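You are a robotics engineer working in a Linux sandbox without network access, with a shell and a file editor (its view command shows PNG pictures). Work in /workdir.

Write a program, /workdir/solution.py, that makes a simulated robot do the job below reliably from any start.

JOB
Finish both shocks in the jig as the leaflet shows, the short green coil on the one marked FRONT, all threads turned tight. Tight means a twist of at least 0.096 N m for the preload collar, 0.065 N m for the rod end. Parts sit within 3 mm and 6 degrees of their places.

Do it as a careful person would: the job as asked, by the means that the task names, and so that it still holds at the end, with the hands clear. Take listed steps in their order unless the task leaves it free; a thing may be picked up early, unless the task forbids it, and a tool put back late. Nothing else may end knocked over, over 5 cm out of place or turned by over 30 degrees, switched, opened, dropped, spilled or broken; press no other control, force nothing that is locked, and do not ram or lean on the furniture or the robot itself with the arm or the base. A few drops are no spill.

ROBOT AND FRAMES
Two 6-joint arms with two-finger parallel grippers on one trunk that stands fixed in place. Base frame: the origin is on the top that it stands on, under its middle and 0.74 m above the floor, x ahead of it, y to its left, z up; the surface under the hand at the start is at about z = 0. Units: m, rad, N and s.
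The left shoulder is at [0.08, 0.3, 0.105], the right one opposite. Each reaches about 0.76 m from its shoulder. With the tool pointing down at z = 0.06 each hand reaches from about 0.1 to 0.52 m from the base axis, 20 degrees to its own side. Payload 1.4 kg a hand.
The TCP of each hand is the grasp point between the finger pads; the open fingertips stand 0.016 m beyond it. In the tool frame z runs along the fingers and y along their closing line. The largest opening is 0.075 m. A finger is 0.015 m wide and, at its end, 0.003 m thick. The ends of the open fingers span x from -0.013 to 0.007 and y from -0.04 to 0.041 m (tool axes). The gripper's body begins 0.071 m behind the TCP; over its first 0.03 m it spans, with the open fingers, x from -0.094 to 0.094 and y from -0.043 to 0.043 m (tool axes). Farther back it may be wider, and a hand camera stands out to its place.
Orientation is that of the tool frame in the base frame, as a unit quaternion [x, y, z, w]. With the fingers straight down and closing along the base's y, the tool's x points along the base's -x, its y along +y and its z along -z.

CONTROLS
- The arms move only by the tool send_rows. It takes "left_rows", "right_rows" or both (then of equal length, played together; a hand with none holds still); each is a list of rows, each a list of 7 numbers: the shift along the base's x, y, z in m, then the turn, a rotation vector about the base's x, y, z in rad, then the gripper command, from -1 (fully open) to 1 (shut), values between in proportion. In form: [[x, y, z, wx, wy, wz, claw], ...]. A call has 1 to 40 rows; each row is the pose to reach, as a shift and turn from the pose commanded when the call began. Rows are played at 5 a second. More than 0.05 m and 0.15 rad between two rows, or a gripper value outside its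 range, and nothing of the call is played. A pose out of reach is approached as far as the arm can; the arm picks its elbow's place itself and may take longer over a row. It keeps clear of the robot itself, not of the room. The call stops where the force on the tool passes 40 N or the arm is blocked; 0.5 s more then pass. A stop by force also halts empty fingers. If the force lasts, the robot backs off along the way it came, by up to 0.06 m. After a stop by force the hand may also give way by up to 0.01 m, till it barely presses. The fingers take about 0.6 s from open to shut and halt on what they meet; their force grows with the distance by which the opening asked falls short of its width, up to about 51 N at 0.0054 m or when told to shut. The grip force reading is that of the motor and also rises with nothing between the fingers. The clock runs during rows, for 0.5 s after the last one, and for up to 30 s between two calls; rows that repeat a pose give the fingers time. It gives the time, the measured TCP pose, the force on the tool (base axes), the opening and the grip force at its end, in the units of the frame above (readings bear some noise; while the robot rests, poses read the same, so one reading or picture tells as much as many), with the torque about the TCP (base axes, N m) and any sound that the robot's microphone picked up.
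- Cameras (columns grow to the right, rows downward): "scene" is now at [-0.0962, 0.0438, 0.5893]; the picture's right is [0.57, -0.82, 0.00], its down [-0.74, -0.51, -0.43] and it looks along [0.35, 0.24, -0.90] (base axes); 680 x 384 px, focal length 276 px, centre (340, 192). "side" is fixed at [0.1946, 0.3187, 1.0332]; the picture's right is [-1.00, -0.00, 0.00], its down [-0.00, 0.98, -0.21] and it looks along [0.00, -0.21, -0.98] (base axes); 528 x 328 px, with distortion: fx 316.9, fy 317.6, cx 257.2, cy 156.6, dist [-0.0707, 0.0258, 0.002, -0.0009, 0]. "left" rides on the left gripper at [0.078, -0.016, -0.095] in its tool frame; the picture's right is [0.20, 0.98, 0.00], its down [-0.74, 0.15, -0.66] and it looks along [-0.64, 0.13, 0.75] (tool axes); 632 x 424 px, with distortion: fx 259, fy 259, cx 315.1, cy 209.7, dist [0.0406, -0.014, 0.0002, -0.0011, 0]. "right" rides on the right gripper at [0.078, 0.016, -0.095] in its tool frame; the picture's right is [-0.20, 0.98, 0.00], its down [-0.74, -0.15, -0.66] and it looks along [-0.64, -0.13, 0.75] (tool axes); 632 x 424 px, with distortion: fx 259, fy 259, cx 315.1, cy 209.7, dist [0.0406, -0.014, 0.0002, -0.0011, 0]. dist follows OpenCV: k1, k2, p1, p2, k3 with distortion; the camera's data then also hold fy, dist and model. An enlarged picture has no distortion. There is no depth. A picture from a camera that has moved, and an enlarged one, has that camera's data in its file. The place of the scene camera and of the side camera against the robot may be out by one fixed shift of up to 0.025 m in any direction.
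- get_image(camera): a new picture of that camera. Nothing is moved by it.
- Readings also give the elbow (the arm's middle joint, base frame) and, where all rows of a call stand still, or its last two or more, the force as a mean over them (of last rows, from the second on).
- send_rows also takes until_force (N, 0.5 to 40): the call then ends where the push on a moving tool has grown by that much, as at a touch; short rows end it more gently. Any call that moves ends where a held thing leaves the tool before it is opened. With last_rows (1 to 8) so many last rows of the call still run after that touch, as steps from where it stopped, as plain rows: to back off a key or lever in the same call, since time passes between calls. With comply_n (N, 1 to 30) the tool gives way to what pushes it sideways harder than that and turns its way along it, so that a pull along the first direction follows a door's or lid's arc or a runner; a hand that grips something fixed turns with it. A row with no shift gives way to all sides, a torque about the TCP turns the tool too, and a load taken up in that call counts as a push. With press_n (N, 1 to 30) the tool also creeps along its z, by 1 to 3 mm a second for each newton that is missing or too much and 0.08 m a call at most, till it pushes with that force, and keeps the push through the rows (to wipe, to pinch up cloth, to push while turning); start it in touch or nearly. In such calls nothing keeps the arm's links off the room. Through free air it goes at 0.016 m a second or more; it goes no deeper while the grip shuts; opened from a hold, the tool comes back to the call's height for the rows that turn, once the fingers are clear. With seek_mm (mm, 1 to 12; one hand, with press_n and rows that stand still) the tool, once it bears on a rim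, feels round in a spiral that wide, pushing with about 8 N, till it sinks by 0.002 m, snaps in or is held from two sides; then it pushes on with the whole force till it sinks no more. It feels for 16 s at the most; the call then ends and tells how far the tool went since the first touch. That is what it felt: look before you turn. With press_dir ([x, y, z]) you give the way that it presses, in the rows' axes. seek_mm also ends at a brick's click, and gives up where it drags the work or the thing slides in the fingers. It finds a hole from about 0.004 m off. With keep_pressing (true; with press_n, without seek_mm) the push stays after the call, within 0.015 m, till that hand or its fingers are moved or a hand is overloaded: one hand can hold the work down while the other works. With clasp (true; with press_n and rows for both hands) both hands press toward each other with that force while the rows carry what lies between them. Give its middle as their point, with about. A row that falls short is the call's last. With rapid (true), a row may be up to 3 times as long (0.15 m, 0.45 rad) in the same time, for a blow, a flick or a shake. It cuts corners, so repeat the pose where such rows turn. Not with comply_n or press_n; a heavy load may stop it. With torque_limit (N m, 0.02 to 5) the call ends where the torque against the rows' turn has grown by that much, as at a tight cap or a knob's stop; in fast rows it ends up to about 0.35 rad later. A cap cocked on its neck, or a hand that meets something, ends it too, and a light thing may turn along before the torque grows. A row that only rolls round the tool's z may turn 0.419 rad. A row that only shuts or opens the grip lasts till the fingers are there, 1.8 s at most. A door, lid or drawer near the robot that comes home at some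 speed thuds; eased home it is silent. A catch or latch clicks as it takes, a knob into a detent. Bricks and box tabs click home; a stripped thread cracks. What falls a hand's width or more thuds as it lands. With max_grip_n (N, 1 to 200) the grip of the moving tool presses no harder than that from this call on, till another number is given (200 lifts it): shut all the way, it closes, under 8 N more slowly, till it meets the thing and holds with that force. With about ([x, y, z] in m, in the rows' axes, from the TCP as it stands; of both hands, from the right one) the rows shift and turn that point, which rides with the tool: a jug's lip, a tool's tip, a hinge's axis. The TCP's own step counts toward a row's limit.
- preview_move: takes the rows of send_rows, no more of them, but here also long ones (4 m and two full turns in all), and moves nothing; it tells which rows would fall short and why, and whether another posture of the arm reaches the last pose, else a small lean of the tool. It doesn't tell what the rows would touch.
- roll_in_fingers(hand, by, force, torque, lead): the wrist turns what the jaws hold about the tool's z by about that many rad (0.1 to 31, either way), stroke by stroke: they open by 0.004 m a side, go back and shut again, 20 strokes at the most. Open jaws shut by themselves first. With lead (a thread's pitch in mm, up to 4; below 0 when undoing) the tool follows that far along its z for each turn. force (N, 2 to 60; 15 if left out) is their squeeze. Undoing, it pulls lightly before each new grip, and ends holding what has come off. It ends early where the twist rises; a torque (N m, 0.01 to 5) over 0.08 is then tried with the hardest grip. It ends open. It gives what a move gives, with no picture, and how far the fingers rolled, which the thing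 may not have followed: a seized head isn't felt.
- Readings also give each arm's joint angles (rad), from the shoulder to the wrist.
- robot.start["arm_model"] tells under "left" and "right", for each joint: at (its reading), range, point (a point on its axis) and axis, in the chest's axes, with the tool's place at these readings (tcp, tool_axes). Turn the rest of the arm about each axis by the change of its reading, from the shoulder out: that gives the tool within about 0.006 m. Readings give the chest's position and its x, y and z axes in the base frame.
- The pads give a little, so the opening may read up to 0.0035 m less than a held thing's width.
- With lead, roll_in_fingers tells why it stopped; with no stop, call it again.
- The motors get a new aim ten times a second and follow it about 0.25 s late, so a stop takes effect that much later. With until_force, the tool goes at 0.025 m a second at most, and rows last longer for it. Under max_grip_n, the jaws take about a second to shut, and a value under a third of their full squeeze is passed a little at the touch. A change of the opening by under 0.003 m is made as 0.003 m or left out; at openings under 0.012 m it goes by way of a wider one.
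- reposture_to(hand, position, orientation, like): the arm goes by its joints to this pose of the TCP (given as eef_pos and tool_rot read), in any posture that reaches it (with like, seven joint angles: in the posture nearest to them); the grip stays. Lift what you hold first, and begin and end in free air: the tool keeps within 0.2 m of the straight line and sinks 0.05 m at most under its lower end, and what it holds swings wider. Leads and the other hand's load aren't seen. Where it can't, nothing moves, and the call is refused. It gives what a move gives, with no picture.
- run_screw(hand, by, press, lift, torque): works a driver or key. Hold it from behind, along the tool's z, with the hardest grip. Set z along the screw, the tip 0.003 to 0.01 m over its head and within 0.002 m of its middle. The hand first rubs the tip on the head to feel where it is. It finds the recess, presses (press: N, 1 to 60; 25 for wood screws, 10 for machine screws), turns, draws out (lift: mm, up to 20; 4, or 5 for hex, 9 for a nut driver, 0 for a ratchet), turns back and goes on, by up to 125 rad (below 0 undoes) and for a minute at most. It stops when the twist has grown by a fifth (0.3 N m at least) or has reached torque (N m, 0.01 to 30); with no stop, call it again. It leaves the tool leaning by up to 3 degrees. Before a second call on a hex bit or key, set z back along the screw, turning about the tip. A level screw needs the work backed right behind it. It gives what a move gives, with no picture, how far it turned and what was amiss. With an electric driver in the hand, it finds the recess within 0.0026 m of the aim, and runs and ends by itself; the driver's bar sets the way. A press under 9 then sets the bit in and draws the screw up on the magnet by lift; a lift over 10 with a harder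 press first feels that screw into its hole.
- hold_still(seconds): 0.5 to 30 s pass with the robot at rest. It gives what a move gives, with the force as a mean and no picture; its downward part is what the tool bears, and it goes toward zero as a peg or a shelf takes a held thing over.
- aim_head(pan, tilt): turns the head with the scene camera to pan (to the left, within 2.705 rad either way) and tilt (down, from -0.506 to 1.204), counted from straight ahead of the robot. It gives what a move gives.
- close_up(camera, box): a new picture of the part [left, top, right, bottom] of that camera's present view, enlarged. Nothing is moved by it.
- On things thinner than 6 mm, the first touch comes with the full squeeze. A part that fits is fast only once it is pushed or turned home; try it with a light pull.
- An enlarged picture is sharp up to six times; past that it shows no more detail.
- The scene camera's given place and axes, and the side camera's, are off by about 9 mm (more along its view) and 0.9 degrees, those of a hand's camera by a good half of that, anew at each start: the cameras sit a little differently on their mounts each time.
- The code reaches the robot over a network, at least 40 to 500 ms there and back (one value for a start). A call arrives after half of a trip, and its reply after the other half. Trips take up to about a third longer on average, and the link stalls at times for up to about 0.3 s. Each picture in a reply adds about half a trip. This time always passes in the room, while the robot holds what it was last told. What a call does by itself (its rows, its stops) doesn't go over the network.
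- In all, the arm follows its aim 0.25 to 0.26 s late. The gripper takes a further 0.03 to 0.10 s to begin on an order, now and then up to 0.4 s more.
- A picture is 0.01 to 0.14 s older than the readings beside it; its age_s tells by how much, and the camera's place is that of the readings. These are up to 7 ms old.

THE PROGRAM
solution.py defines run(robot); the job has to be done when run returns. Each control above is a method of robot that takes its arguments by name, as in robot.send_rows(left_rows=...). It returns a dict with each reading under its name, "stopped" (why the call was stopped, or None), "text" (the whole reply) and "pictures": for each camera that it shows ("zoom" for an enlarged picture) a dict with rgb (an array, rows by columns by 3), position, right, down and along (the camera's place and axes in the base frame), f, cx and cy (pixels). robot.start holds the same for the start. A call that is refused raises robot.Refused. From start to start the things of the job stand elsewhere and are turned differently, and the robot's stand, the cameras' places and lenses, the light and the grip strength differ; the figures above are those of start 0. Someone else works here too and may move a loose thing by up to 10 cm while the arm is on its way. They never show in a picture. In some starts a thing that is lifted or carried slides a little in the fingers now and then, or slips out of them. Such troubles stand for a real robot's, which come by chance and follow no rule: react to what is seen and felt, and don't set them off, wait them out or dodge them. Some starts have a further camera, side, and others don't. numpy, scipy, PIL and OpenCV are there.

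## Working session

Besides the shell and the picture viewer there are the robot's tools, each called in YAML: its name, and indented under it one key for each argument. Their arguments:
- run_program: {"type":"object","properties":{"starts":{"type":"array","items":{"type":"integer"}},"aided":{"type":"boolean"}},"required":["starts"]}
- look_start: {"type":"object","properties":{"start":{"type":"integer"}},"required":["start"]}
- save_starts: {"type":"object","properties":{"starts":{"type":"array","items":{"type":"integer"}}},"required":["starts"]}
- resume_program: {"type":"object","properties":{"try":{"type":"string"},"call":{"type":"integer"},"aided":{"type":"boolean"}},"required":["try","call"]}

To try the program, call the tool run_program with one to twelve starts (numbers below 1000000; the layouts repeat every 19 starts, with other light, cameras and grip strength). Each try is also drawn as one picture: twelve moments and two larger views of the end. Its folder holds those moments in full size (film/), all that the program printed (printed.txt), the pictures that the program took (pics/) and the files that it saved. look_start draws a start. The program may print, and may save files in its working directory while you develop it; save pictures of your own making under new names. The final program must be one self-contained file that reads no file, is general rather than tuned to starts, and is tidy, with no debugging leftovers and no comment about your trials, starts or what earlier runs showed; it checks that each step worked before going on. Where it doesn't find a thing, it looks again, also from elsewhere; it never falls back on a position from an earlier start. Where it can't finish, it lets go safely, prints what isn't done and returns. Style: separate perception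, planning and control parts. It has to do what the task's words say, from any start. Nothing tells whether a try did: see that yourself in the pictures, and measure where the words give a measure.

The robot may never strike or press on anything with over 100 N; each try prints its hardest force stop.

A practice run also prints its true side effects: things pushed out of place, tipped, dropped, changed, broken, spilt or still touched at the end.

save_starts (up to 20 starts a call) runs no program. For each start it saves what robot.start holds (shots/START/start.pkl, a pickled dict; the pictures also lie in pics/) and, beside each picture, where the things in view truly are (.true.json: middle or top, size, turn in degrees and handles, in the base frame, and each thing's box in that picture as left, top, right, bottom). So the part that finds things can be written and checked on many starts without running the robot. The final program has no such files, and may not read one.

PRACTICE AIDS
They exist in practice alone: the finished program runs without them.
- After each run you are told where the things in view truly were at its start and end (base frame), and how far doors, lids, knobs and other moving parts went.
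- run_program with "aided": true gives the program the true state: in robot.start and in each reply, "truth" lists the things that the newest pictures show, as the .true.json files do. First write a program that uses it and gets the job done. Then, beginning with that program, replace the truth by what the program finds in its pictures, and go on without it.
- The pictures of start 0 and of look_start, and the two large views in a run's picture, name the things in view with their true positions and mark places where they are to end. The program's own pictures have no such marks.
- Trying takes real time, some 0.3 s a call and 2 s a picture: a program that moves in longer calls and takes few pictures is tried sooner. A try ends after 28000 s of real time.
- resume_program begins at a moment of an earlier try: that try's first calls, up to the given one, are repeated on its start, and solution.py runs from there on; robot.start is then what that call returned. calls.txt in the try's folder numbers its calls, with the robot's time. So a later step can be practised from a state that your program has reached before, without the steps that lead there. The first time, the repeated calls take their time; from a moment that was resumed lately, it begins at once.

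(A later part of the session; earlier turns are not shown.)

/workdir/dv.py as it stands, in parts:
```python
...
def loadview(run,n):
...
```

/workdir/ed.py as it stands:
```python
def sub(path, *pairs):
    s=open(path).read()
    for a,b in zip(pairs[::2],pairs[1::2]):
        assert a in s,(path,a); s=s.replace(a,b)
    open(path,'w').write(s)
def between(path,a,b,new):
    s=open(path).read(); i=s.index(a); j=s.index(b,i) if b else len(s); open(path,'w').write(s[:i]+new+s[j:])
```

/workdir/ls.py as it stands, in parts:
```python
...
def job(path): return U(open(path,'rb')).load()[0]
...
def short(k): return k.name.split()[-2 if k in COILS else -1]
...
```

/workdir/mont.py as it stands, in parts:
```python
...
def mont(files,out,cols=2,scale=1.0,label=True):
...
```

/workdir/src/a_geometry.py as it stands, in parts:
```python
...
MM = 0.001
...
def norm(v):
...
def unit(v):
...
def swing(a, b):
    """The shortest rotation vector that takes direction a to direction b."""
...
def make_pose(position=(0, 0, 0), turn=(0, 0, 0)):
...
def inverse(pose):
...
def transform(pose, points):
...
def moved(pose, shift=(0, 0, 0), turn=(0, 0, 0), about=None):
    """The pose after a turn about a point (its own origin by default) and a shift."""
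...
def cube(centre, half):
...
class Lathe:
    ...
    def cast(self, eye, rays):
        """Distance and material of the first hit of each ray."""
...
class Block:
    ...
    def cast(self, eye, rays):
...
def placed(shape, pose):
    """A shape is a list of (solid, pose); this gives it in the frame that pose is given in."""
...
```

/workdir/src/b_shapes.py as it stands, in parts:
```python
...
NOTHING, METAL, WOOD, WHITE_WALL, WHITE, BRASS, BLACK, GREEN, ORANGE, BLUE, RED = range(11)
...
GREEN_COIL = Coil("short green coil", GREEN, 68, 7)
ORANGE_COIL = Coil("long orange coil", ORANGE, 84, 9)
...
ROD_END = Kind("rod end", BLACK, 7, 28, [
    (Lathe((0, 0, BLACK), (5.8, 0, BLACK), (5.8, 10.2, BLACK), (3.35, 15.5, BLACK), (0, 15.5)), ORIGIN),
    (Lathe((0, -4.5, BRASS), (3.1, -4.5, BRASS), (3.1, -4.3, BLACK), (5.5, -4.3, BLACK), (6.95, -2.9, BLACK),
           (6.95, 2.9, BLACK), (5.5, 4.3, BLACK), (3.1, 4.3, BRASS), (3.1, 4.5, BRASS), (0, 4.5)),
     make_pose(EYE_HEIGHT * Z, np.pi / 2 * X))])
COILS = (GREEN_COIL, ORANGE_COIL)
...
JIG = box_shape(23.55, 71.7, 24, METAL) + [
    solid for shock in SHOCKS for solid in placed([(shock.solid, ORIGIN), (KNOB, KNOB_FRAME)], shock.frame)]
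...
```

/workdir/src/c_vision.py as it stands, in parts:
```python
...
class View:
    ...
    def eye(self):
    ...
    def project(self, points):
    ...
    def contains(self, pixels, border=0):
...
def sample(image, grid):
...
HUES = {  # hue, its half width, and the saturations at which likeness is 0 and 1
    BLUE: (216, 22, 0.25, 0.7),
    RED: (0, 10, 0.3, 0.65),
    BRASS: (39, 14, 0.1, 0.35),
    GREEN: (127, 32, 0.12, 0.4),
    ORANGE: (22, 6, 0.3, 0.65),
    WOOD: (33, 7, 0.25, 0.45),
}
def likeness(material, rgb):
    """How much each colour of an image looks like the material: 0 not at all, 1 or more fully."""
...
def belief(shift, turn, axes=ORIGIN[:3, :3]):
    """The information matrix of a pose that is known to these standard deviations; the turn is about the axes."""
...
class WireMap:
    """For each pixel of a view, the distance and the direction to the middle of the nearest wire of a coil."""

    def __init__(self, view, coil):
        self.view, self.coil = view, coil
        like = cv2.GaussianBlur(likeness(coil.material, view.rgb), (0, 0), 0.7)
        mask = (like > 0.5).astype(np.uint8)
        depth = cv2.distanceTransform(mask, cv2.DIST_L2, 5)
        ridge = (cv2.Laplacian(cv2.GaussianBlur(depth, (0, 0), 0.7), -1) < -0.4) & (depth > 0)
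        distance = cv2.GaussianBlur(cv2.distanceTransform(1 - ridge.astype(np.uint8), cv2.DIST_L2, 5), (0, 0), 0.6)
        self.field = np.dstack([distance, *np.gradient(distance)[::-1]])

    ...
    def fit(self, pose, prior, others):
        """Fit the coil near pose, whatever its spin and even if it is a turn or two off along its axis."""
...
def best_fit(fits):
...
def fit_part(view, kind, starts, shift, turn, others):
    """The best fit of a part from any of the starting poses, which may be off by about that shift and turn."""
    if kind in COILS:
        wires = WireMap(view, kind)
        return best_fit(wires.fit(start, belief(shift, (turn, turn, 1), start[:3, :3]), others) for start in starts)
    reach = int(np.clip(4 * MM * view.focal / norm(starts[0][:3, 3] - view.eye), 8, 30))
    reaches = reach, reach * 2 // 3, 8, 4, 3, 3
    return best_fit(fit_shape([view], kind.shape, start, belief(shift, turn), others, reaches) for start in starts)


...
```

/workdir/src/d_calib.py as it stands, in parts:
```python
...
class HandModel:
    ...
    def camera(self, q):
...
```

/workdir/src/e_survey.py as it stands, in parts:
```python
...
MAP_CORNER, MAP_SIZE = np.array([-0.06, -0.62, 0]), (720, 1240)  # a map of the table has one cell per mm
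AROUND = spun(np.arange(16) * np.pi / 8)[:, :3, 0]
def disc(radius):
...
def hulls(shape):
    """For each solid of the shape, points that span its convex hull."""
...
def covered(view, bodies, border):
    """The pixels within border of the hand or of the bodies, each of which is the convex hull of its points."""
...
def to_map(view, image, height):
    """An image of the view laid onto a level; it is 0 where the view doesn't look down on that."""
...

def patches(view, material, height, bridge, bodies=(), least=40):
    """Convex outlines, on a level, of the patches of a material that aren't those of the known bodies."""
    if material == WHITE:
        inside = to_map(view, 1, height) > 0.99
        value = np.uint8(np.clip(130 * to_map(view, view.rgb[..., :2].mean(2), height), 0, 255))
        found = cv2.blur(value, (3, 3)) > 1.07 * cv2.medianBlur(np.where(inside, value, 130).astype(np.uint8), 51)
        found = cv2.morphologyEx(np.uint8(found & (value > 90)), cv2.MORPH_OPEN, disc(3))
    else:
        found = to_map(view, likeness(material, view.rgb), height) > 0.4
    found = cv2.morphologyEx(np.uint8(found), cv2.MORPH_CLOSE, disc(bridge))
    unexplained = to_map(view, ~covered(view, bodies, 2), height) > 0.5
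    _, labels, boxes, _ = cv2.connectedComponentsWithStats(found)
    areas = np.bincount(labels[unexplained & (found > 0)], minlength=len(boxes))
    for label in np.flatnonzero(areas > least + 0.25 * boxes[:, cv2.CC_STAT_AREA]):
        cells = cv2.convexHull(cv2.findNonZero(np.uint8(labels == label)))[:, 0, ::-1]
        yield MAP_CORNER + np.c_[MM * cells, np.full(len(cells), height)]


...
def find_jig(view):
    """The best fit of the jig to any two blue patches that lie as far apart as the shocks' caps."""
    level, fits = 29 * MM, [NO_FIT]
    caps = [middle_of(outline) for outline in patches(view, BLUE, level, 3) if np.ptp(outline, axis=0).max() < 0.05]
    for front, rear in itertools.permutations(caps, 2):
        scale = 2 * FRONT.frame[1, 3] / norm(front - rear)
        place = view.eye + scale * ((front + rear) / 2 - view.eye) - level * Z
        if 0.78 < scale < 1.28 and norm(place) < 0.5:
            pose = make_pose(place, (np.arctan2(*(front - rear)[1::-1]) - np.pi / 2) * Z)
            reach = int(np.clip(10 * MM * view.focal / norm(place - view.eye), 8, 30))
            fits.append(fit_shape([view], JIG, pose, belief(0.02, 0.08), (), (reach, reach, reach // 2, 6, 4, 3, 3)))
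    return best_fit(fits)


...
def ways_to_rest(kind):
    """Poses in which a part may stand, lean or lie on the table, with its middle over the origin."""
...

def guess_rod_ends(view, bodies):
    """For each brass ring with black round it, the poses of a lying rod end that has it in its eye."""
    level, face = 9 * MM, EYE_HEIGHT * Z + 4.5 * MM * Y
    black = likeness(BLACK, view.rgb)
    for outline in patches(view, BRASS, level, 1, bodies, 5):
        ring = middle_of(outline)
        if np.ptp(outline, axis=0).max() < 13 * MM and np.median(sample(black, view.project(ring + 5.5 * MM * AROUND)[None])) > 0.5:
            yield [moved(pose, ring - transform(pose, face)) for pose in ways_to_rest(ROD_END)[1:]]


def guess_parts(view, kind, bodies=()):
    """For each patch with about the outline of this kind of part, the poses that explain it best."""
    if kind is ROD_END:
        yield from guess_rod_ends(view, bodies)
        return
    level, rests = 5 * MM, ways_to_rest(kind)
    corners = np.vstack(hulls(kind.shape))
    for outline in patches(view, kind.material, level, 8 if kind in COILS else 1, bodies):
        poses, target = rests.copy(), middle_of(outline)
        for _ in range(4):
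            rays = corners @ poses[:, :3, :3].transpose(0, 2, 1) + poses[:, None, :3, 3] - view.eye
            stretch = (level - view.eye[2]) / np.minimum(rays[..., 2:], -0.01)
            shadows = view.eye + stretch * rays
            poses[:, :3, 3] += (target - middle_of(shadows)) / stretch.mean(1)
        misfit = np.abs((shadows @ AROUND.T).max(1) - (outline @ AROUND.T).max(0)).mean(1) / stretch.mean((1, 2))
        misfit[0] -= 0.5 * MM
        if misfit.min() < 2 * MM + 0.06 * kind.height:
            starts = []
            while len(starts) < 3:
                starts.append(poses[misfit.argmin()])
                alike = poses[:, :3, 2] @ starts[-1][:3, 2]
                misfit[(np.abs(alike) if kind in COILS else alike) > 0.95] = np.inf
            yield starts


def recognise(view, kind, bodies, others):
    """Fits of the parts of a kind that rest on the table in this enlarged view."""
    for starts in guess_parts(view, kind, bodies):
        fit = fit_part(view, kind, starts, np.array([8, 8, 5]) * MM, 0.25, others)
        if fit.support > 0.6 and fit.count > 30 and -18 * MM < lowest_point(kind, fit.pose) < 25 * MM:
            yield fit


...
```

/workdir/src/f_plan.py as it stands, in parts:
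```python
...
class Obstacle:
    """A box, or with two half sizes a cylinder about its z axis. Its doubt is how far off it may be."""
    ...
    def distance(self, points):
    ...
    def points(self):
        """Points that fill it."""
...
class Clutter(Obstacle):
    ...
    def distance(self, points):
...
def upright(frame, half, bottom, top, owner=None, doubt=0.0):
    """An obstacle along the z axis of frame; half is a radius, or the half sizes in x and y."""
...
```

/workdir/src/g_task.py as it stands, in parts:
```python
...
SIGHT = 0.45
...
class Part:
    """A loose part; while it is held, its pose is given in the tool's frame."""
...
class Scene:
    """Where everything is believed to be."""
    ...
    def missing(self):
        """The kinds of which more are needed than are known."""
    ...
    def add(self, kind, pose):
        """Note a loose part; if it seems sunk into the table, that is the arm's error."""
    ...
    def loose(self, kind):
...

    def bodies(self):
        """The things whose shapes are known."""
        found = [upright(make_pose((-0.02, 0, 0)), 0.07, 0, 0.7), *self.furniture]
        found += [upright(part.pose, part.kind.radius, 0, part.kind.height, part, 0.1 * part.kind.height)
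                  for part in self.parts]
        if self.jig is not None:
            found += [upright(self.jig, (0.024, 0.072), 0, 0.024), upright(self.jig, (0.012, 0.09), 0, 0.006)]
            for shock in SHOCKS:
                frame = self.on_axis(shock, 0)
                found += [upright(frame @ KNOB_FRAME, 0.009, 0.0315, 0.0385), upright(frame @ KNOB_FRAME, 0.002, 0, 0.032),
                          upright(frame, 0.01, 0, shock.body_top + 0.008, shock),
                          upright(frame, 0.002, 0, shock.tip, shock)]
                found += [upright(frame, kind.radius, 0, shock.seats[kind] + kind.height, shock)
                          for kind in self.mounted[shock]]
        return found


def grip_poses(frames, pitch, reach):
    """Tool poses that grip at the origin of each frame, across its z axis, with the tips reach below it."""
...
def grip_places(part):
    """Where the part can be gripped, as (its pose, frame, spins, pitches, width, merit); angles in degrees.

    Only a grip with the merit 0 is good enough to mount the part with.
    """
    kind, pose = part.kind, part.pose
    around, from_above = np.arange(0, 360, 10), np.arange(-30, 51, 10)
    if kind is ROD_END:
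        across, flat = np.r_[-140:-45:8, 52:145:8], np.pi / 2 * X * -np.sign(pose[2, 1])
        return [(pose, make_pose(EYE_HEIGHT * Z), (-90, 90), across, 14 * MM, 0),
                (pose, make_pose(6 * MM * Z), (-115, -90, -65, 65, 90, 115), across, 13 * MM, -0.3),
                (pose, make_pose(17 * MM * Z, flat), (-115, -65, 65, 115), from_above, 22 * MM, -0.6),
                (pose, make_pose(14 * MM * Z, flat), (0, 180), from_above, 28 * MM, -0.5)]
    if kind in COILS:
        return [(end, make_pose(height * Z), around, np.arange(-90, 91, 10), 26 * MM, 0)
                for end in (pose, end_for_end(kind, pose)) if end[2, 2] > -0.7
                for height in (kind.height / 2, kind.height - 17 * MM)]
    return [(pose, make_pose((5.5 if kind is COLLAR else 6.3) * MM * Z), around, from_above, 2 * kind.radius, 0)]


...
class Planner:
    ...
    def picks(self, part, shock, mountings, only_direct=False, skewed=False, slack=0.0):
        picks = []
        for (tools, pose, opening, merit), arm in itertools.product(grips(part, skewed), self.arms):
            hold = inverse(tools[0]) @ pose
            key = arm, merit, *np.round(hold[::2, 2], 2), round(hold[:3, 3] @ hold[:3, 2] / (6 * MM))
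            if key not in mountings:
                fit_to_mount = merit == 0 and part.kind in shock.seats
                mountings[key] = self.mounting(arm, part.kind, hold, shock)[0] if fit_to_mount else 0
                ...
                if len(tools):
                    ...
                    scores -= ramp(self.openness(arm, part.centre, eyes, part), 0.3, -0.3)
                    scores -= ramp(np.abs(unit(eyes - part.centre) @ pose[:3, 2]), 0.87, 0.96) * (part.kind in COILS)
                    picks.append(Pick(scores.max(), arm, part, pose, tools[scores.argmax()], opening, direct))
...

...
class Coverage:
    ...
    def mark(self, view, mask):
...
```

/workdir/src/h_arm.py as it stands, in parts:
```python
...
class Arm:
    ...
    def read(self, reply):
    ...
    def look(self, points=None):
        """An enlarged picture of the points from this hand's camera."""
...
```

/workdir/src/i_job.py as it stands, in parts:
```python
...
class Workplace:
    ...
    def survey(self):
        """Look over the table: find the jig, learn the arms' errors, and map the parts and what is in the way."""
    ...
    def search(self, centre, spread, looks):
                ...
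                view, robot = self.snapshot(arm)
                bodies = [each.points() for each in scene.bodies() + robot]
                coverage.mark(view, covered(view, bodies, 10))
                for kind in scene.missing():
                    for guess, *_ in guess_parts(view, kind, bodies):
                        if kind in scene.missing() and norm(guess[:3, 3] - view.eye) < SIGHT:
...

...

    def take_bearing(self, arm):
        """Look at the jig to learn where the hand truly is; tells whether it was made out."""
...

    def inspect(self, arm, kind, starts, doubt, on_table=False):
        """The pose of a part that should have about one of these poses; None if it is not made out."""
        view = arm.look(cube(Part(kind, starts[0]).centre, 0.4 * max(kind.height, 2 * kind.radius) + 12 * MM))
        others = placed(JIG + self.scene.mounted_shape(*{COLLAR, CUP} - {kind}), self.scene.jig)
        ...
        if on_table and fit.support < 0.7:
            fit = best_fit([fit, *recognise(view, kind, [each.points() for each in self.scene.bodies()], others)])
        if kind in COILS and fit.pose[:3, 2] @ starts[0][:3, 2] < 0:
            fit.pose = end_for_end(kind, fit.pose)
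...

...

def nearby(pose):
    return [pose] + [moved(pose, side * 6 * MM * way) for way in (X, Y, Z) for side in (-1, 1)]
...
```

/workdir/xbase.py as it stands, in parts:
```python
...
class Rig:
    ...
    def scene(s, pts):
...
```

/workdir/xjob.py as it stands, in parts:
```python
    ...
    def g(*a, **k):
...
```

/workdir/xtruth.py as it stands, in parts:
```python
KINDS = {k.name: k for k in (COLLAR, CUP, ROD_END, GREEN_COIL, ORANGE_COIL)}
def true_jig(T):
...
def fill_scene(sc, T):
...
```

View /workdir/v/a.png

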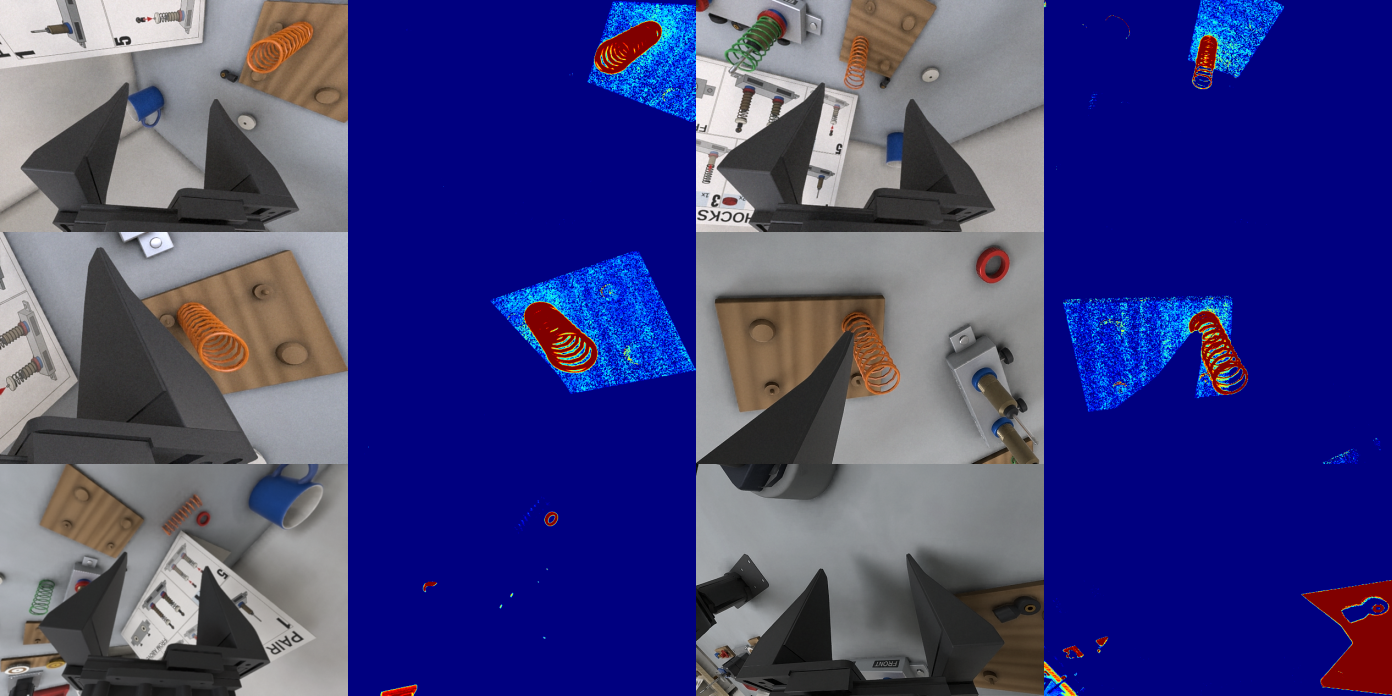

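```bash
cd /workdir; cat > bench.py <<'E'
exec(open('ls.py').read())
import re
def runs(pat='0[23]*'):
    for r in sorted(glob.glob('runs/'+pat)):
        if r[5:8]>='028' and os.path.exists(r+'/survey.pkl'):
            s=job(r+'/survey.pkl')
            if not getattr(s,'T',None): continue
            t=Scene(s.calibration);fill_scene(t,s.T);V=[]
            for side,m,n,pose,robot in s.snapshots:
                v=loadview(r,n);v.moved(s.arms[side=='right'].model.camera(m)@inverse(v.pose));v.robot=robot;V.append(v)
            yield r,s,t,V
def visible(v,p,t):
    if norm(p.centre-v.eye)>.45 or unit(v.eye-p.centre)[2]<.4: return False
    pts=np.vstack(hulls(placed(p.kind.shape,p.pose)));u=v.project(pts)
    if not v.contains(u,3).all() or covered(v,[o.points() for o in v.robot],1)[u[:,1].astype(int),u[:,0].astype(int)].any(): return False
    line=np.linspace(pts[::5],v.eye,40)[2:]
    return all((o.distance(line)+o.doubt).min()>0 for o in t.bodies() if o.owner is not p)
E
cat > t18.py <<'E'
exec(open('bench.py').read())
for r,s,t,V in runs():
    o=r[5:].replace('start','')
    for side in ('left','right'):
        W=[];O=[]
        for v in V:
            if v.d['side']!=side: continue
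            h=cv2.cvtColor(cv2.GaussianBlur(v.rgb,(0,0),.8),cv2.COLOR_RGB2HSV)
            w=cv2.erode(np.uint8((abs(h[...,0]-33)<12)&(h[...,1]>.3)&v.downward),disc(14))>0;W.append(h[w])
            p=t.loose(ORANGE_COIL)[0]
            if visible(v,p,t):
                m=np.zeros(h.shape[:2],np.uint8);cv2.fillConvexPoly(m,cv2.convexHull(np.int32(v.project(np.vstack(hulls(placed(p.kind.shape,p.pose)))))),1)
                x=h[(m>0)&(h[...,1]>.4)];O.append(x)
        W=np.vstack(W);o+='  | wood h %s s %.2f'%(np.percentile(W[:,0],(1,50)).round(1),np.median(W[:,1]))
        if O and len(np.vstack(O)): O=np.vstack(O);o+=' or h %s s%.2f'%(np.percentile(O[:,0],(25,75)).round(0),np.percentile(O[:,1],80))
    print(o)
E
python3 t18.py
```

```text
028_40  | wood h [29.4 31.3] s 0.41 or h [17. 20.] s0.61  | wood h [28. 31.] s 0.43
028_44  | wood h [24.5 29.3] s 0.42 or h [21. 24.] s0.75  | wood h [26.4 30.3] s 0.45 or h [22. 24.] s0.68
028_53  | wood h [26.4 29.7] s 0.41 or h [17. 20.] s0.59  | wood h [29.  31.7] s 0.42
029_39  | wood h [23.5 28.8] s 0.42 or h [20. 23.] s0.73  | wood h [26.6 30.1] s 0.43 or h [20. 24.] s0.73
029_42  | wood h [27.9 30.3] s 0.42 or h [16. 19.] s0.55  | wood h [27.7 30.4] s 0.44
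029_43  | wood h [27.4 30.2] s 0.42  | wood h [27.8 30.9] s 0.43
029_48  | wood h [29.3 31.3] s 0.42 or h [18. 21.] s0.56  | wood h [27.9 31.8] s 0.44
030_38  | wood h [28.8 31.6] s 0.40 or h [17. 19.] s0.56  | wood h [27.3 31.3] s 0.43
030_40  | wood h [29.4 31.4] s 0.41 or h [18. 21.] s0.63  | wood h [28.  30.9] s 0.43
030_41  | wood h [28.6 30.3] s 0.43 or h [17. 19.] s0.53  | wood h [27.4 30.1] s 0.44 or h [16. 18.] s0.51
030_44  | wood h [25.5 29.3] s 0.42 or h [21. 24.] s0.76  | wood h [23.9 30.3] s 0.45 or h [21. 24.] s0.73
030_45  | wood h [27.2 30.1] s 0.44 or h [21. 24.] s0.74  | wood h [26.7 31.3] s 0.44 or h [20. 24.] s0.67
030_46  | wood h [29.  31.5] s 0.42 or h [17. 20.] s0.56  | wood h [27.8 31.6] s 0.44
030_47  | wood h [26.3 29.8] s 0.43 or h [17. 22.] s0.65  | wood h [27.4 30.4] s 0.44
030_51  | wood h [29.4 30.4] s 0.42 or h [16. 18.] s0.52  | wood h [27.  30.5] s 0.43 or h [15. 17.] s0.50
030_53  | wood h [28.4 29.8] s 0.41 or h [18. 21.] s0.65  | wood h [28.7 31.8] s 0.42 or h [21. 23.] s0.64
030_56  | wood h [27.8 30. ] s 0.42 or h [15. 18.] s0.54  | wood h [28.  31.5] s 0.42 or h [16. 19.] s0.53
```

```bash
cd /workdir; cat > t18.py <<'E'
exec(open('bench.py').read())
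Old=WireMap;H0=HUES[ORANGE];H1=(18,6.5,0.22,0.55)
class New(Old):
    def __init__(self, view, coil, distance,k=.55,tau=.04):
        self.view, self.coil = view, coil
        sigma=max(.9,k*MM*view.focal/distance)
        rgb=cv2.GaussianBlur(view.rgb,(0,0),sigma)
        colour=np.ptp(rgb,axis=2)
        dy,dx=np.gradient(colour);(dyy,dxy),dxx=np.gradient(dy),np.gradient(dx,axis=1)
        across=0.5*np.arctan2(-2*dxy,dyy-dxx)
        bend=np.hypot((dxx-dyy)/2,dxy)-(dxx+dyy)/2
        ridge=(np.abs(dx*np.cos(across)+dy*np.sin(across))<0.7*bend)&(bend*sigma**2>tau*colour)&(likeness(coil.material,rgb)>0.3)
        self.ridge=ridge
        distance = cv2.GaussianBlur(cv2.distanceTransform(1 - ridge.astype(np.uint8), cv2.DIST_L2, 5), (0, 0), 0.6)
        self.field = np.dstack([distance, *np.gradient(distance)[::-1]])
if __name__=='__main__':
  ims=[]
  for r,n,kind,P in (('030_start44',541,ORANGE_COIL,make_pose((.318,.165,.008))),('030_start44',533,ORANGE_COIL,make_pose((.318,.165,.008))),('030_start45',87,ORANGE_COIL,make_pose((.218,.17,.008))),('029_start48',324,GREEN_COIL,make_pose((.2664,-.0716,.0095),swing(Z,unit(np.array([-.28,-.94,.19]))))),('029_start43',357,GREEN_COIL,make_pose((.2963,-.0412,.1364))),('029_start42',352,ORANGE_COIL,make_pose((.3412,-.0592,.0076),swing(Z,unit(np.array([.24,-.97,-.01])))))):
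    v=loadview('runs/'+r,n);pr=belief(5*MM,(.15,.15,1),P[:3,:3]);HUES[ORANGE]=H0;a=Old(v,kind).fit(P,pr,[]);HUES[ORANGE]=H1;d=norm(Part(kind,P).centre-v.eye)
    o=[New(v,kind,d,k,tau).fit(P,pr,[]).support for k in (.4,.55,.7) for tau in (.01,.025)]
    w=New(v,kind,d,.55,.015);b=w.fit(P,pr,[]);print(r,n,'%.2f'%a.support,np.array(o),b.pose[:3,3]*1000,v.focal*MM/d)
    im=v.raw[...,::-1].copy();im[w.ridge]=(255,255,0);ims.append(im)
  mont(ims,'v/a.png',3,.75)
E
python3 t18.py
```

```text
030_start44 541 0.30 [0.6  0.49 0.6  0.51 0.58 0.49] [318.94 163.23   1.11] 2.0148998504307927
030_start44 533 0.00 [0. 0. 0. 0. 0. 0.] [0. 0. 0.] 2.0499533404837997
030_start45 87 0.58 [0.79 0.75 0.73 0.73 0.72 0.71] [215.74 167.24   1.62] 2.31223790450459
029_start48 324 0.53 [0.68 0.66 0.62 0.61 0.6  0.58] [266.25 -70.09   9.03] 3.2155341957843033
029_start43 357 0.51 [0.68 0.66 0.54 0.51 0.57 0.55] [296.88 -40.97 136.59] 2.906001788473628
029_start42 352 0.83 [0.9  0.89 0.84 0.83 0.74 0.74] [340.9  -59.57   7.95] 3.1359266750482533
```

View /workdir/v/a.png

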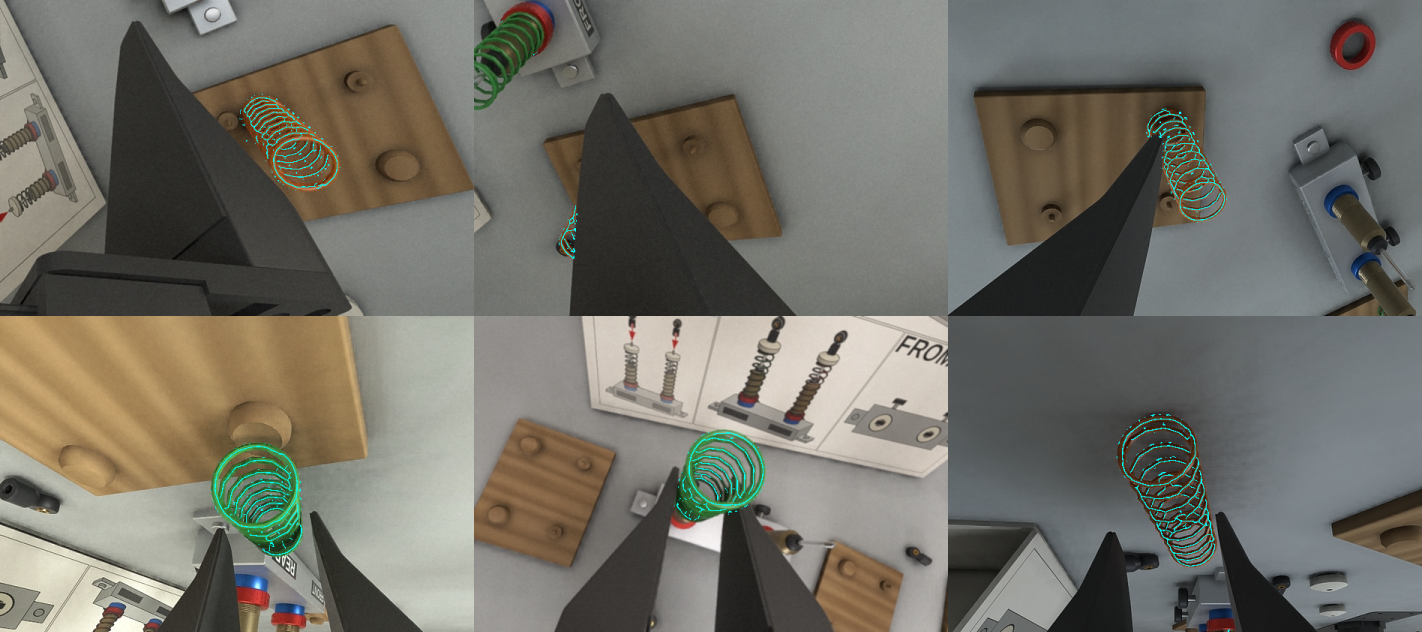

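```bash
cd /workdir; cat > t20.py <<'E'
exec(open('bench.py').read())
import collections
tot=collections.defaultdict(lambda:np.zeros(3,int));t0=time.time()
for r,s,t,V in list(runs())[int(sys.argv[1])::2] if 0 else (x for i,x in enumerate(runs()) if i%2==int(sys.argv[1])):
    hit=collections.defaultdict(list);s.scene.parts=[]
    for v in V:
        B=[o.points() for o in s.scene.bodies()+v.robot] if not hasattr(s.scene,'backdrop') else s.scene.backdrop(v.robot)
        for kind in KINDS.values():
            if sys.argv[2:] and short(kind) not in sys.argv[2:]: continue
            vis=[p for p in t.loose(kind) if visible(v,p,t)]
            if not vis: continue
            G=[Part(kind,g[0]).centre for g in guess_parts(v,kind,B)];G=[g for g in G if norm(g-v.eye)<SIGHT]
            near=lambda g,p:norm(np.cross(unit(g-v.eye),p.centre-v.eye))<.02
            for p in vis: ok=any(near(g,p) for g in G);hit[p].append(v.n if ok else -v.n);tot[short(kind)]+=(ok,1,0)
            tot[short(kind)][2]+=sum(not any(near(g,p) for p in t.loose(kind)) for g in G)
    for p,h in hit.items():
        if np.mean(np.array(h)>0)<.6: print(r[5:],short(p.kind),(p.centre*1000).round(),h)
print(dict(tot),time.time()-t0)
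E
cat > e4.py <<'E'
exec(open('ed.py').read())
sub('src/c_vision.py','ORANGE: (22, 6, 0.3, 0.65)','ORANGE: (18, 6.5, 0.22, 0.55)','WOOD: (33, 7,','WOOD: (32, 7,',
'wires = WireMap(view, kind)','wires = WireMap(view, kind, pixels_per_mm)',
'''    if kind in COILS:
        wires''','''    pixels_per_mm = MM * view.focal / norm(transform(starts[0], kind.height / 2 * Z) - view.eye)
    if kind in COILS:
        wires''','np.clip(4 * MM * view.focal / norm(starts[0][:3, 3] - view.eye), 8, 30)','np.clip(4 * pixels_per_mm, 8, 30)')
between('src/c_vision.py','    def __init__(self, view, coil):','        distance = cv2.GaussianBlur(cv2.dist','''    def __init__(self, view, coil, pixels_per_mm):
        self.view, self.coil = view, coil
        blur = max(0.9, 0.45 * pixels_per_mm)
        rgb = cv2.GaussianBlur(view.rgb, (0, 0), blur)
        colour = np.ptp(rgb, axis=2)
        dy, dx = np.gradient(colour)
        (dyy, dxy), dxx = np.gradient(dy), np.gradient(dx, axis=1)
        across, bend = np.arctan2(-2 * dxy, dyy - dxx) / 2, np.hypot((dxx - dyy) / 2, dxy) - (dxx + dyy) / 2
        ridge = ((np.abs(dx * np.cos(across) + dy * np.sin(across)) < 0.7 * bend)
                 & (bend * blur ** 2 > 0.015 * colour) & (likeness(coil.material, rgb) > 0.4))
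''')
sub('src/e_survey.py','to_map(view, likeness(material, view.rgb), height) > 0.4','to_map(view, likeness(material, cv2.GaussianBlur(view.rgb, (0, 0), 0.6)), height) > 0.4',
'bodies=(), least=40)','bodies=())','areas > least +','areas > 40 +')
between('src/e_survey.py','    black = likeness(BLACK','def guess_parts','''    black, colour = likeness(BLACK, view.rgb), np.ptp(view.rgb, axis=2)
    brass = to_map(view, likeness(BRASS, view.rgb) * colour * ~covered(view, bodies, 2), level)
    brass, surround = cv2.GaussianBlur(brass, (0, 0), 2), cv2.dilate(to_map(view, colour, level), disc(5) - disc(4))
    for cell in np.argwhere((brass == cv2.dilate(brass, disc(3))) & (brass > np.maximum(0.7 * surround, 0.03))):
        ring = MAP_CORNER + np.r_[MM * cell, level]
        if np.median(sample(black, view.project(ring + 5.5 * MM * AROUND)[None])) > 0.5:
            yield [moved(pose, ring - transform(pose, face)) for pose in ways_to_rest(ROD_END)[1:]]


''')
E
(python3 t20.py 0 > /tmp/a1 2>&1 &  python3 t20.py 1 > /tmp/a2 2>&1; wait); tail -qn1 /tmp/a1 /tmp/a2; python3 e4.py; (python3 t20.py 0 > /tmp/a1 2>&1 &  python3 t20.py 1 > /tmp/a2 2>&1; wait); cat /tmp/a1 /tmp/a2
```

```text
{'orange': array([26, 41,  4]), 'cup': array([ 94,  94, 147]), 'collar': array([94, 95,  0]), 'end': array([ 92, 111,  10]), 'green': array([54, 63,  1])} 19.343525648117065
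{'cup': array([101, 110, 117]), 'end': array([ 86, 100,   2]), 'orange': array([20, 37,  6]), 'collar': array([104, 104,   0]), 'green': array([47, 59,  0])} 19.27944850921631
Traceback (most recent call last):
  File "/workdir/t20.py", line 12, in <module>
    G=[Part(kind,g[0]).centre for g in guess_parts(v,kind,B)];G=[g for g in G if norm(g-v.eye)<SIGHT]
                                       ~~~~~~~~~~~^^^^^^^^^^
  File "/workdir/src/e_survey.py", line 101, in guess_parts
    yield from guess_rod_ends(view, bodies)
  File "/workdir/src/e_survey.py", line 91, in guess_rod_ends
    brass, surround = cv2.GaussianBlur(brass, (0, 0), 2), cv2.dilate(to_map(view, colour, level), disc(5) - disc(4))
                                                                                                  ~~~~~~~~^~~~~~~~~
ValueError: operands could not be broadcast together with shapes (11,11) (9,9) 
Traceback (most recent call last):
  File "/workdir/t20.py", line 12, in <module>
    G=[Part(kind,g[0]).centre for g in guess_parts(v,kind,B)];G=[g for g in G if norm(g-v.eye)<SIGHT]
                                       ~~~~~~~~~~~^^^^^^^^^^
  File "/workdir/src/e_survey.py", line 101, in guess_parts
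    yield from guess_rod_ends(view, bodies)
  File "/workdir/src/e_survey.py", line 91, in guess_rod_ends
    brass, surround = cv2.GaussianBlur(brass, (0, 0), 2), cv2.dilate(to_map(view, colour, level), disc(5) - disc(4))
                                                                                                  ~~~~~~~~^~~~~~~~~
ValueError: operands could not be broadcast together with shapes (11,11) (9,9) 
```

```bash
cd /workdir; cat > e4.py <<'E'
exec(open('ed.py').read())
sub('src/e_survey.py','''    brass, surround = cv2.GaussianBlur(brass, (0, 0), 2), cv2.dilate(to_map(view, colour, level), disc(5) - disc(4))
''','''    brass = cv2.GaussianBlur(brass, (0, 0), 2)
    surround = cv2.dilate(to_map(view, colour, level), disc(5) & ~np.pad(disc(4), 1))
''')
E
python3 e4.py; cat > two.sh <<'E'
#!/bin/bash
s=$1; shift; (OMP_NUM_THREADS=1 python3 $s 0 "$@" > /tmp/a1 2>&1 & OMP_NUM_THREADS=1 python3 $s 1 "$@" > /tmp/a2 2>&1; wait); cat /tmp/a1 /tmp/a2
E
chmod +x two.sh; ./two.sh t20.py
```

```text
028_start40 green [259. -40.  26.] [29, -32, -34, -78, -120, 140, 142]
028_start53 end [221. 109.  14.] [-6, 9, 11, -32, -35, -38, 77, 99, -113]
030_start40 green [259. -40.  26.] [29, -33, -35]
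030_start51 collar [474. 166.   5.] [-19]
030_start56 orange [397.  45.  42.] [6, -10, 13, 16, -42, 70, -80, -82]
{'orange': array([36, 41,  0]), 'cup': array([ 94,  94, 147]), 'collar': array([94, 95,  0]), 'end': array([ 98, 111,   2]), 'green': array([48, 63,  1])} 19.641619205474854
029_start39 cup [299. -68.  13.] [-30, -34, -37, 91, -102, -112, -114, -118]
029_start39 green [ 377. -127.   42.] [-71, 79, -106, -108, 112, 114, -125, 128]
029_start43 end [189. -44.   6.] [-10, -12, 33, 36, 68, -76, 82, -85]
030_start38 green [371. -29.  42.] [-10, -13, 16, -18, 29, 33, 35, 83, -89]
030_start53 end [219. 109.  14.] [9, 11, -32, -35, -38, 81, -107, -133]
{'cup': array([101, 110, 117]), 'end': array([ 87, 100,   0]), 'orange': array([34, 37,  1]), 'collar': array([104, 104,   0]), 'green': array([48, 59,  0])} 19.40471577644348
```

```bash
cd /workdir; cat > t18.py <<'E'
exec(open('ls.py').read())
ims=[]
for r,n,m,p in (('030_40',33,GREEN,(259,-40,26)),('030_56',80,ORANGE,(397,45,42)),('029_39',106,GREEN,(377,-127,42)),('030_38',89,GREEN,(371,-29,42)),('029_39',102,WHITE,(299,-68,13)),('029_39',112,WHITE,(299,-68,13)),('029_43',76,BRASS,(189,-44,6)),('030_53',107,BRASS,(219,109,14)),('030_51',281,RED,(474,166,5))):
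    r='runs/'+r.replace('_','_start');v=loadview(r,n);s=job(r+'/survey.pkl');s.scene.parts=[];p=np.array(p)*MM;u=v.project(p);h=(.04 if m in (WHITE,BRASS) else .08)*v.focal/norm(p-v.eye)
    L=np.zeros_like(v.raw);L[...,1]=likeness(m,v.rgb).clip(0,1)*255*(m!=WHITE);L[...,0]=covered(v,[o.points() for o in s.scene.bodies()],2)*160
    if m==BRASS: L[...,2]=likeness(BLACK,v.rgb).clip(0,1)*255
    else:
      for o in patches(v,m,5*MM,8 if m in (GREEN,ORANGE) else 1): cv2.polylines(L,[np.int32(v.project(o).round())],True,(0,0,255))
    ims+=[cv2.resize(cv2.getRectSubPix(i,(int(2*h),)*2,tuple(map(float,u))),(220,220),interpolation=cv2.INTER_CUBIC) for i in (v.raw[...,::-1].copy(),L)]
mont(ims,'v/a.png',6,1)
E
python3 t18.py
```

```text
(no output)
```

View /workdir/v/a.png

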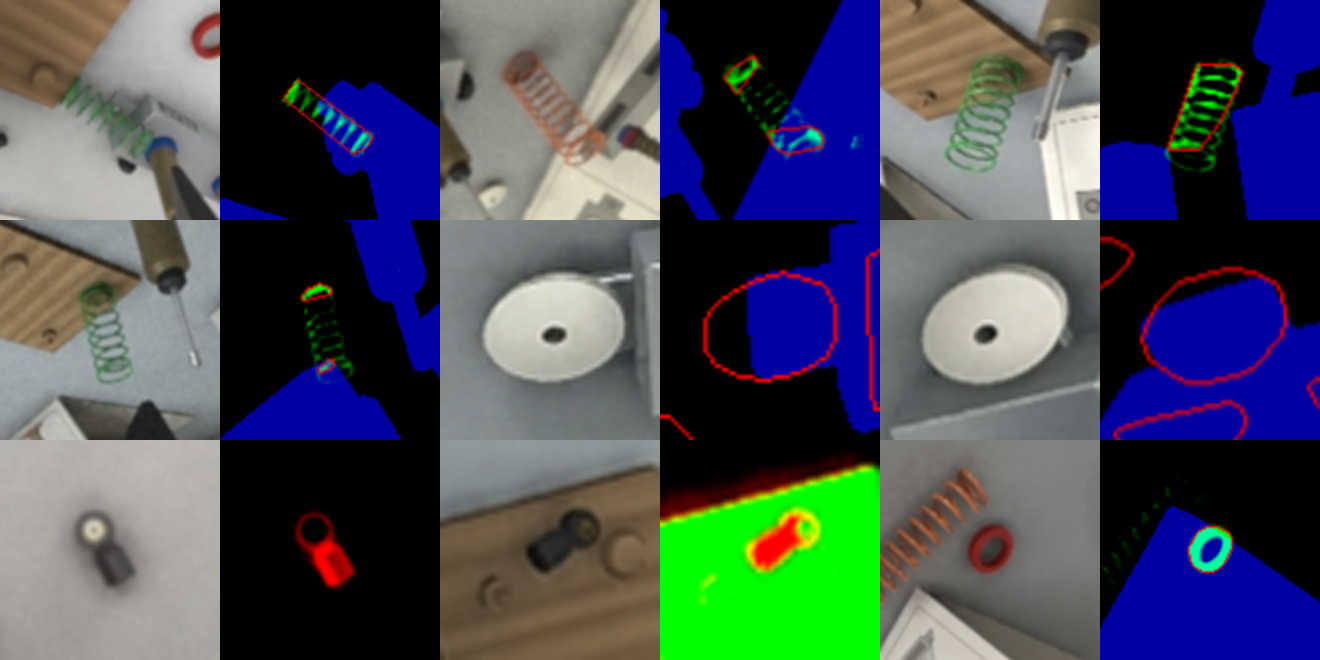

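```bash
cd /workdir; cat > e4.py <<'E'
exec(open('ed.py').read())
sub('src/e_survey.py','def patches(view, material, height, bridge, bodies=()):','def patches(view, material, height, wiry=False):',
'''of the patches of a material that aren't those of the known bodies."""''','''of the patches of a material."""''',
'''        found = to_map(view, likeness(material, cv2.GaussianBlur(view.rgb, (0, 0), 0.6)), height) > 0.4
''','''        found = to_map(view, likeness(material, cv2.GaussianBlur(view.rgb, (0, 0), 0.7)), height)
        found = cv2.blur(found, (3, 3)) > 0.12 if wiry else found > 0.4
''','disc(bridge)','disc(8 if wiry else 2)',
'''    unexplained = to_map(view, ~covered(view, bodies, 2), height) > 0.5
''','',
'''    areas = np.bincount(labels[unexplained & (found > 0)], minlength=len(boxes))
    for label in np.flatnonzero(areas > 40 + 0.25 * boxes[:, cv2.CC_STAT_AREA]):
        cells = cv2.convexHull(cv2.findNonZero(np.uint8(labels == label)))[:, 0, ::-1]
        yield MAP_CORNER + np.c_[MM * cells, np.full(len(cells), height)]
''','''    for contour in cv2.findContours(found, cv2.RETR_LIST, cv2.CHAIN_APPROX_SIMPLE)[0]:
        if cv2.contourArea(contour, oriented=True) < -40:
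            cells = cv2.convexHull(contour)[:, 0, ::-1]
            yield MAP_CORNER + np.c_[MM * cells, np.full(len(cells), height)]
''','''    _, labels, boxes, _ = cv2.connectedComponentsWithStats(found)
''','','patches(view, BLUE, level, 3)','patches(view, BLUE, level)',
'def guess_rod_ends(view, bodies):','def guess_rod_ends(view):',' * colour * ~covered(view, bodies, 2), level)',' * colour, level)',
'''def guess_parts(view, kind, bodies=()):''','def guess_by_outline(view, kind):','''    if kind is ROD_END:
        yield from guess_rod_ends(view, bodies)
        return
''','','8 if kind in COILS else 1, bodies)','kind in COILS)',
'''def recognise(''','''def guess_parts(view, kind, screens):
    """Likely poses for each thing that may be a part of this kind, and that isn't on one of the screens."""
    for starts in guess_rod_ends(view) if kind is ROD_END else guess_by_outline(view, kind):
        sight = transform(starts[0], kind.height / 2 * Z) + 3 * MM * Z - view.eye
        line = view.eye + np.linspace(0, 1, 100)[:, None] * sight
        if not cast(view.hidden, view.eye, unit(sight)[None])[1][0] and all(
                screen.distance(line).min() > -3 * MM for screen in screens):
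            yield starts


def recognise(''','def recognise(view, kind, bodies, others)','def recognise(view, kind, screens, others)','in guess_parts(view, kind, bodies):','in guess_parts(view, kind, screens):')
sub('src/c_vision.py','GREEN: (127, 32, 0.12, 0.4)','GREEN: (127, 32, 0.1, 0.35)','ORANGE: (18, 6.5, 0.22, 0.55)','ORANGE: (17.5, 6.5, 0.14, 0.45)')
between('src/g_task.py','    def bodies(self):','            found += [upright(self.jig, (0.024','''    def bodies(self):
        """The things whose shapes are known."""
        parts = [upright(each.pose, each.kind.radius, 0, each.kind.height, each, 0.1 * each.kind.height)
                 for each in self.parts]
        return self.fixtures() + self.furniture + parts

    def screens(self):
        """What surely hides the table, and may bear something that looks like a part."""
        return self.fixtures() + [Obstacle(each.pose, each.half - (0.035, 0.01, 0)) for each in self.furniture]

    def is_new(self, kind, pose):
        return all(norm(Part(kind, pose).centre - each.centre) > 22 * MM for each in self.loose(kind))

    def fixtures(self):
        """The robot's mast, and the jig with all that is on it."""
        found = [upright(make_pose((-0.02, 0, 0)), 0.07, 0, 0.7)]
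        if self.jig is not None:
''')
between('src/i_job.py','''                bodies = [each.points() for each in scene.bodies() + robot]
''','    def take_bearing','''                coverage.mark(view, covered(view, [each.points() for each in scene.bodies() + robot], 10))
                for kind in scene.missing():
                    self.examine(arm, view, kind, scene.screens() + robot)

    def examine(self, arm, view, kind, screens):
        """Look closely at whatever may be a part of this kind in the view, and note it if it is one."""
        scene = self.scene
        for starts in guess_parts(view, kind, screens):
            if kind in scene.missing() and scene.is_new(kind, starts[0]) and norm(starts[0][:3, 3] - view.eye) < SIGHT:
                close_up = arm.look(surroundings(kind, starts[0], (25 if kind is ROD_END else 15) * MM))
                for fit in recognise(close_up, kind, screens, placed(JIG, scene.jig)):
                    if scene.is_new(kind, fit.pose):
                        scene.add(kind, fit.pose)

''')
sub('src/i_job.py','''arm.look(cube(Part(kind, starts[0]).centre, 0.4 * max(kind.height, 2 * kind.radius) + 12 * MM))''','''arm.look(surroundings(kind, starts[0], (16 if on_table else 12) * MM))''',
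'''            fit = best_fit([fit, *recognise(view, kind, [each.points() for each in self.scene.bodies()], others)])
''','''            found = recognise(view, kind, self.scene.screens(), others)
            fit = best_fit([fit, *(each for each in found if self.scene.is_new(kind, each.pose))])
''','''def nearby(pose):''','''def surroundings(kind, pose, margin):
    """Points that lie about that margin outside a part."""
    return np.vstack(np.vstack(hulls(placed(kind.shape, pose)))[:, None] + margin * np.r_[np.eye(3), -np.eye(3)])


def nearby(pose):''')
sub('t20.py',"B=[o.points() for o in s.scene.bodies()+v.robot] if not hasattr(s.scene,'backdrop') else s.scene.backdrop(v.robot)","B=s.scene.screens()+v.robot")
E
python3 e4.py; ./two.sh t20.py; cat > t18.py <<'E'
exec(open('bench.py').read())
for r,s,t,V in runs():
    T=max(t.furniture,key=lambda o:o.pose[1,3]*(o.half[0]>.2)-9*(o.half[0]<.2));o=r[5:]
    for f in s.scene.furniture:
        if norm(f.pose[:3,3]-T.pose[:3,3])<.15:
            L=transform(inverse(T.pose),f.points());o+=' %s %s'%((L.min(0)*1000+(210,20,165)).round(),(L.max(0)*1000-(210,20,135)).round())
    print(o,len(s.scene.furniture),'jig',((s.scene.jig-true_jig(s.T))[:2,3]*1000).round())
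E
python3 t18.py
```

```text
028_start53 end [221. 109.  14.] [-6, 9, 11, -32, -35, -38, 77, 99, -113]
{'orange': array([41, 41,  0]), 'cup': array([ 94,  94, 173]), 'collar': array([95, 95,  0]), 'end': array([ 98, 111,   3]), 'green': array([58, 63,  1])} 20.40242290496826
029_start39 green [ 377. -127.   42.] [-71, 79, -106, -108, 112, 114, -125, 128]
029_start43 end [189. -44.   6.] [-10, -12, 33, 36, 68, -76, 82, -85]
030_start53 end [219. 109.  14.] [9, 11, -32, -35, -38, 81, -107, -133]
{'cup': array([108, 110, 156]), 'end': array([ 88, 100,   2]), 'orange': array([32, 37,  0]), 'collar': array([104, 104,   0]), 'green': array([50, 59,  1])} 20.11858367919922
028_start40 [-24.  -9.  -1.] [34. -1. 31.] 2 jig [ 8. -1.]
028_start44 [-28. -10.  -3.] [36.  1. 34.] 2 jig [13. -3.]
028_start53 [-28.  -6.  -1.] [16.  2. 31.] 2 jig [-5. -1.]
029_start39 [-26. -12.  -4.] [18. -0. 21.] 2 jig [-4. 11.]
029_start42 [-39. -12.  -2.] [29.  5. 28.] 2 jig [-5.  2.]
029_start43 [-25.  -9.  -1.] [19.  3. 35.] 2 jig [-7.  2.]
029_start48 [-42. -15.  -6.] [18.  2. 26.] 2 jig [-4. -2.]
030_start38 [-27. -11.   1.] [33.  4. 31.] 2 jig [6. 7.]
030_start40 [-25. -10.  -0.] [19. -0. 33.] 2 jig [ 9. -1.]
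030_start41 [-37.  -7.  -1.] [22.  4. 36.] 2 jig [-6.  2.]
030_start44 [-25.  -8.  -2.] [38. -3. 30.] 2 jig [14. -3.]
030_start45 [-23.  -8.  -5.] [36. -4. 17.] 2 jig [-0.  5.]
030_start46 [-27. -11.  -1.] [42.  4. 30.] 2 jig [-0. -5.]
030_start47 [-21.  -9.  -4.] [18. -1. 24.] 2 jig [ 4. -9.]
030_start51 [-50. -10.  -2.] [26. -1. 31.] 2 jig [-11.  -5.]
030_start53 [-29. -12.  -5.] [16.  9. 37.] 2 jig [-6. -0.]
030_start56 [-19. -13.  -3.] [19. -1. 32.] 2 jig [ 8. -1.]
```

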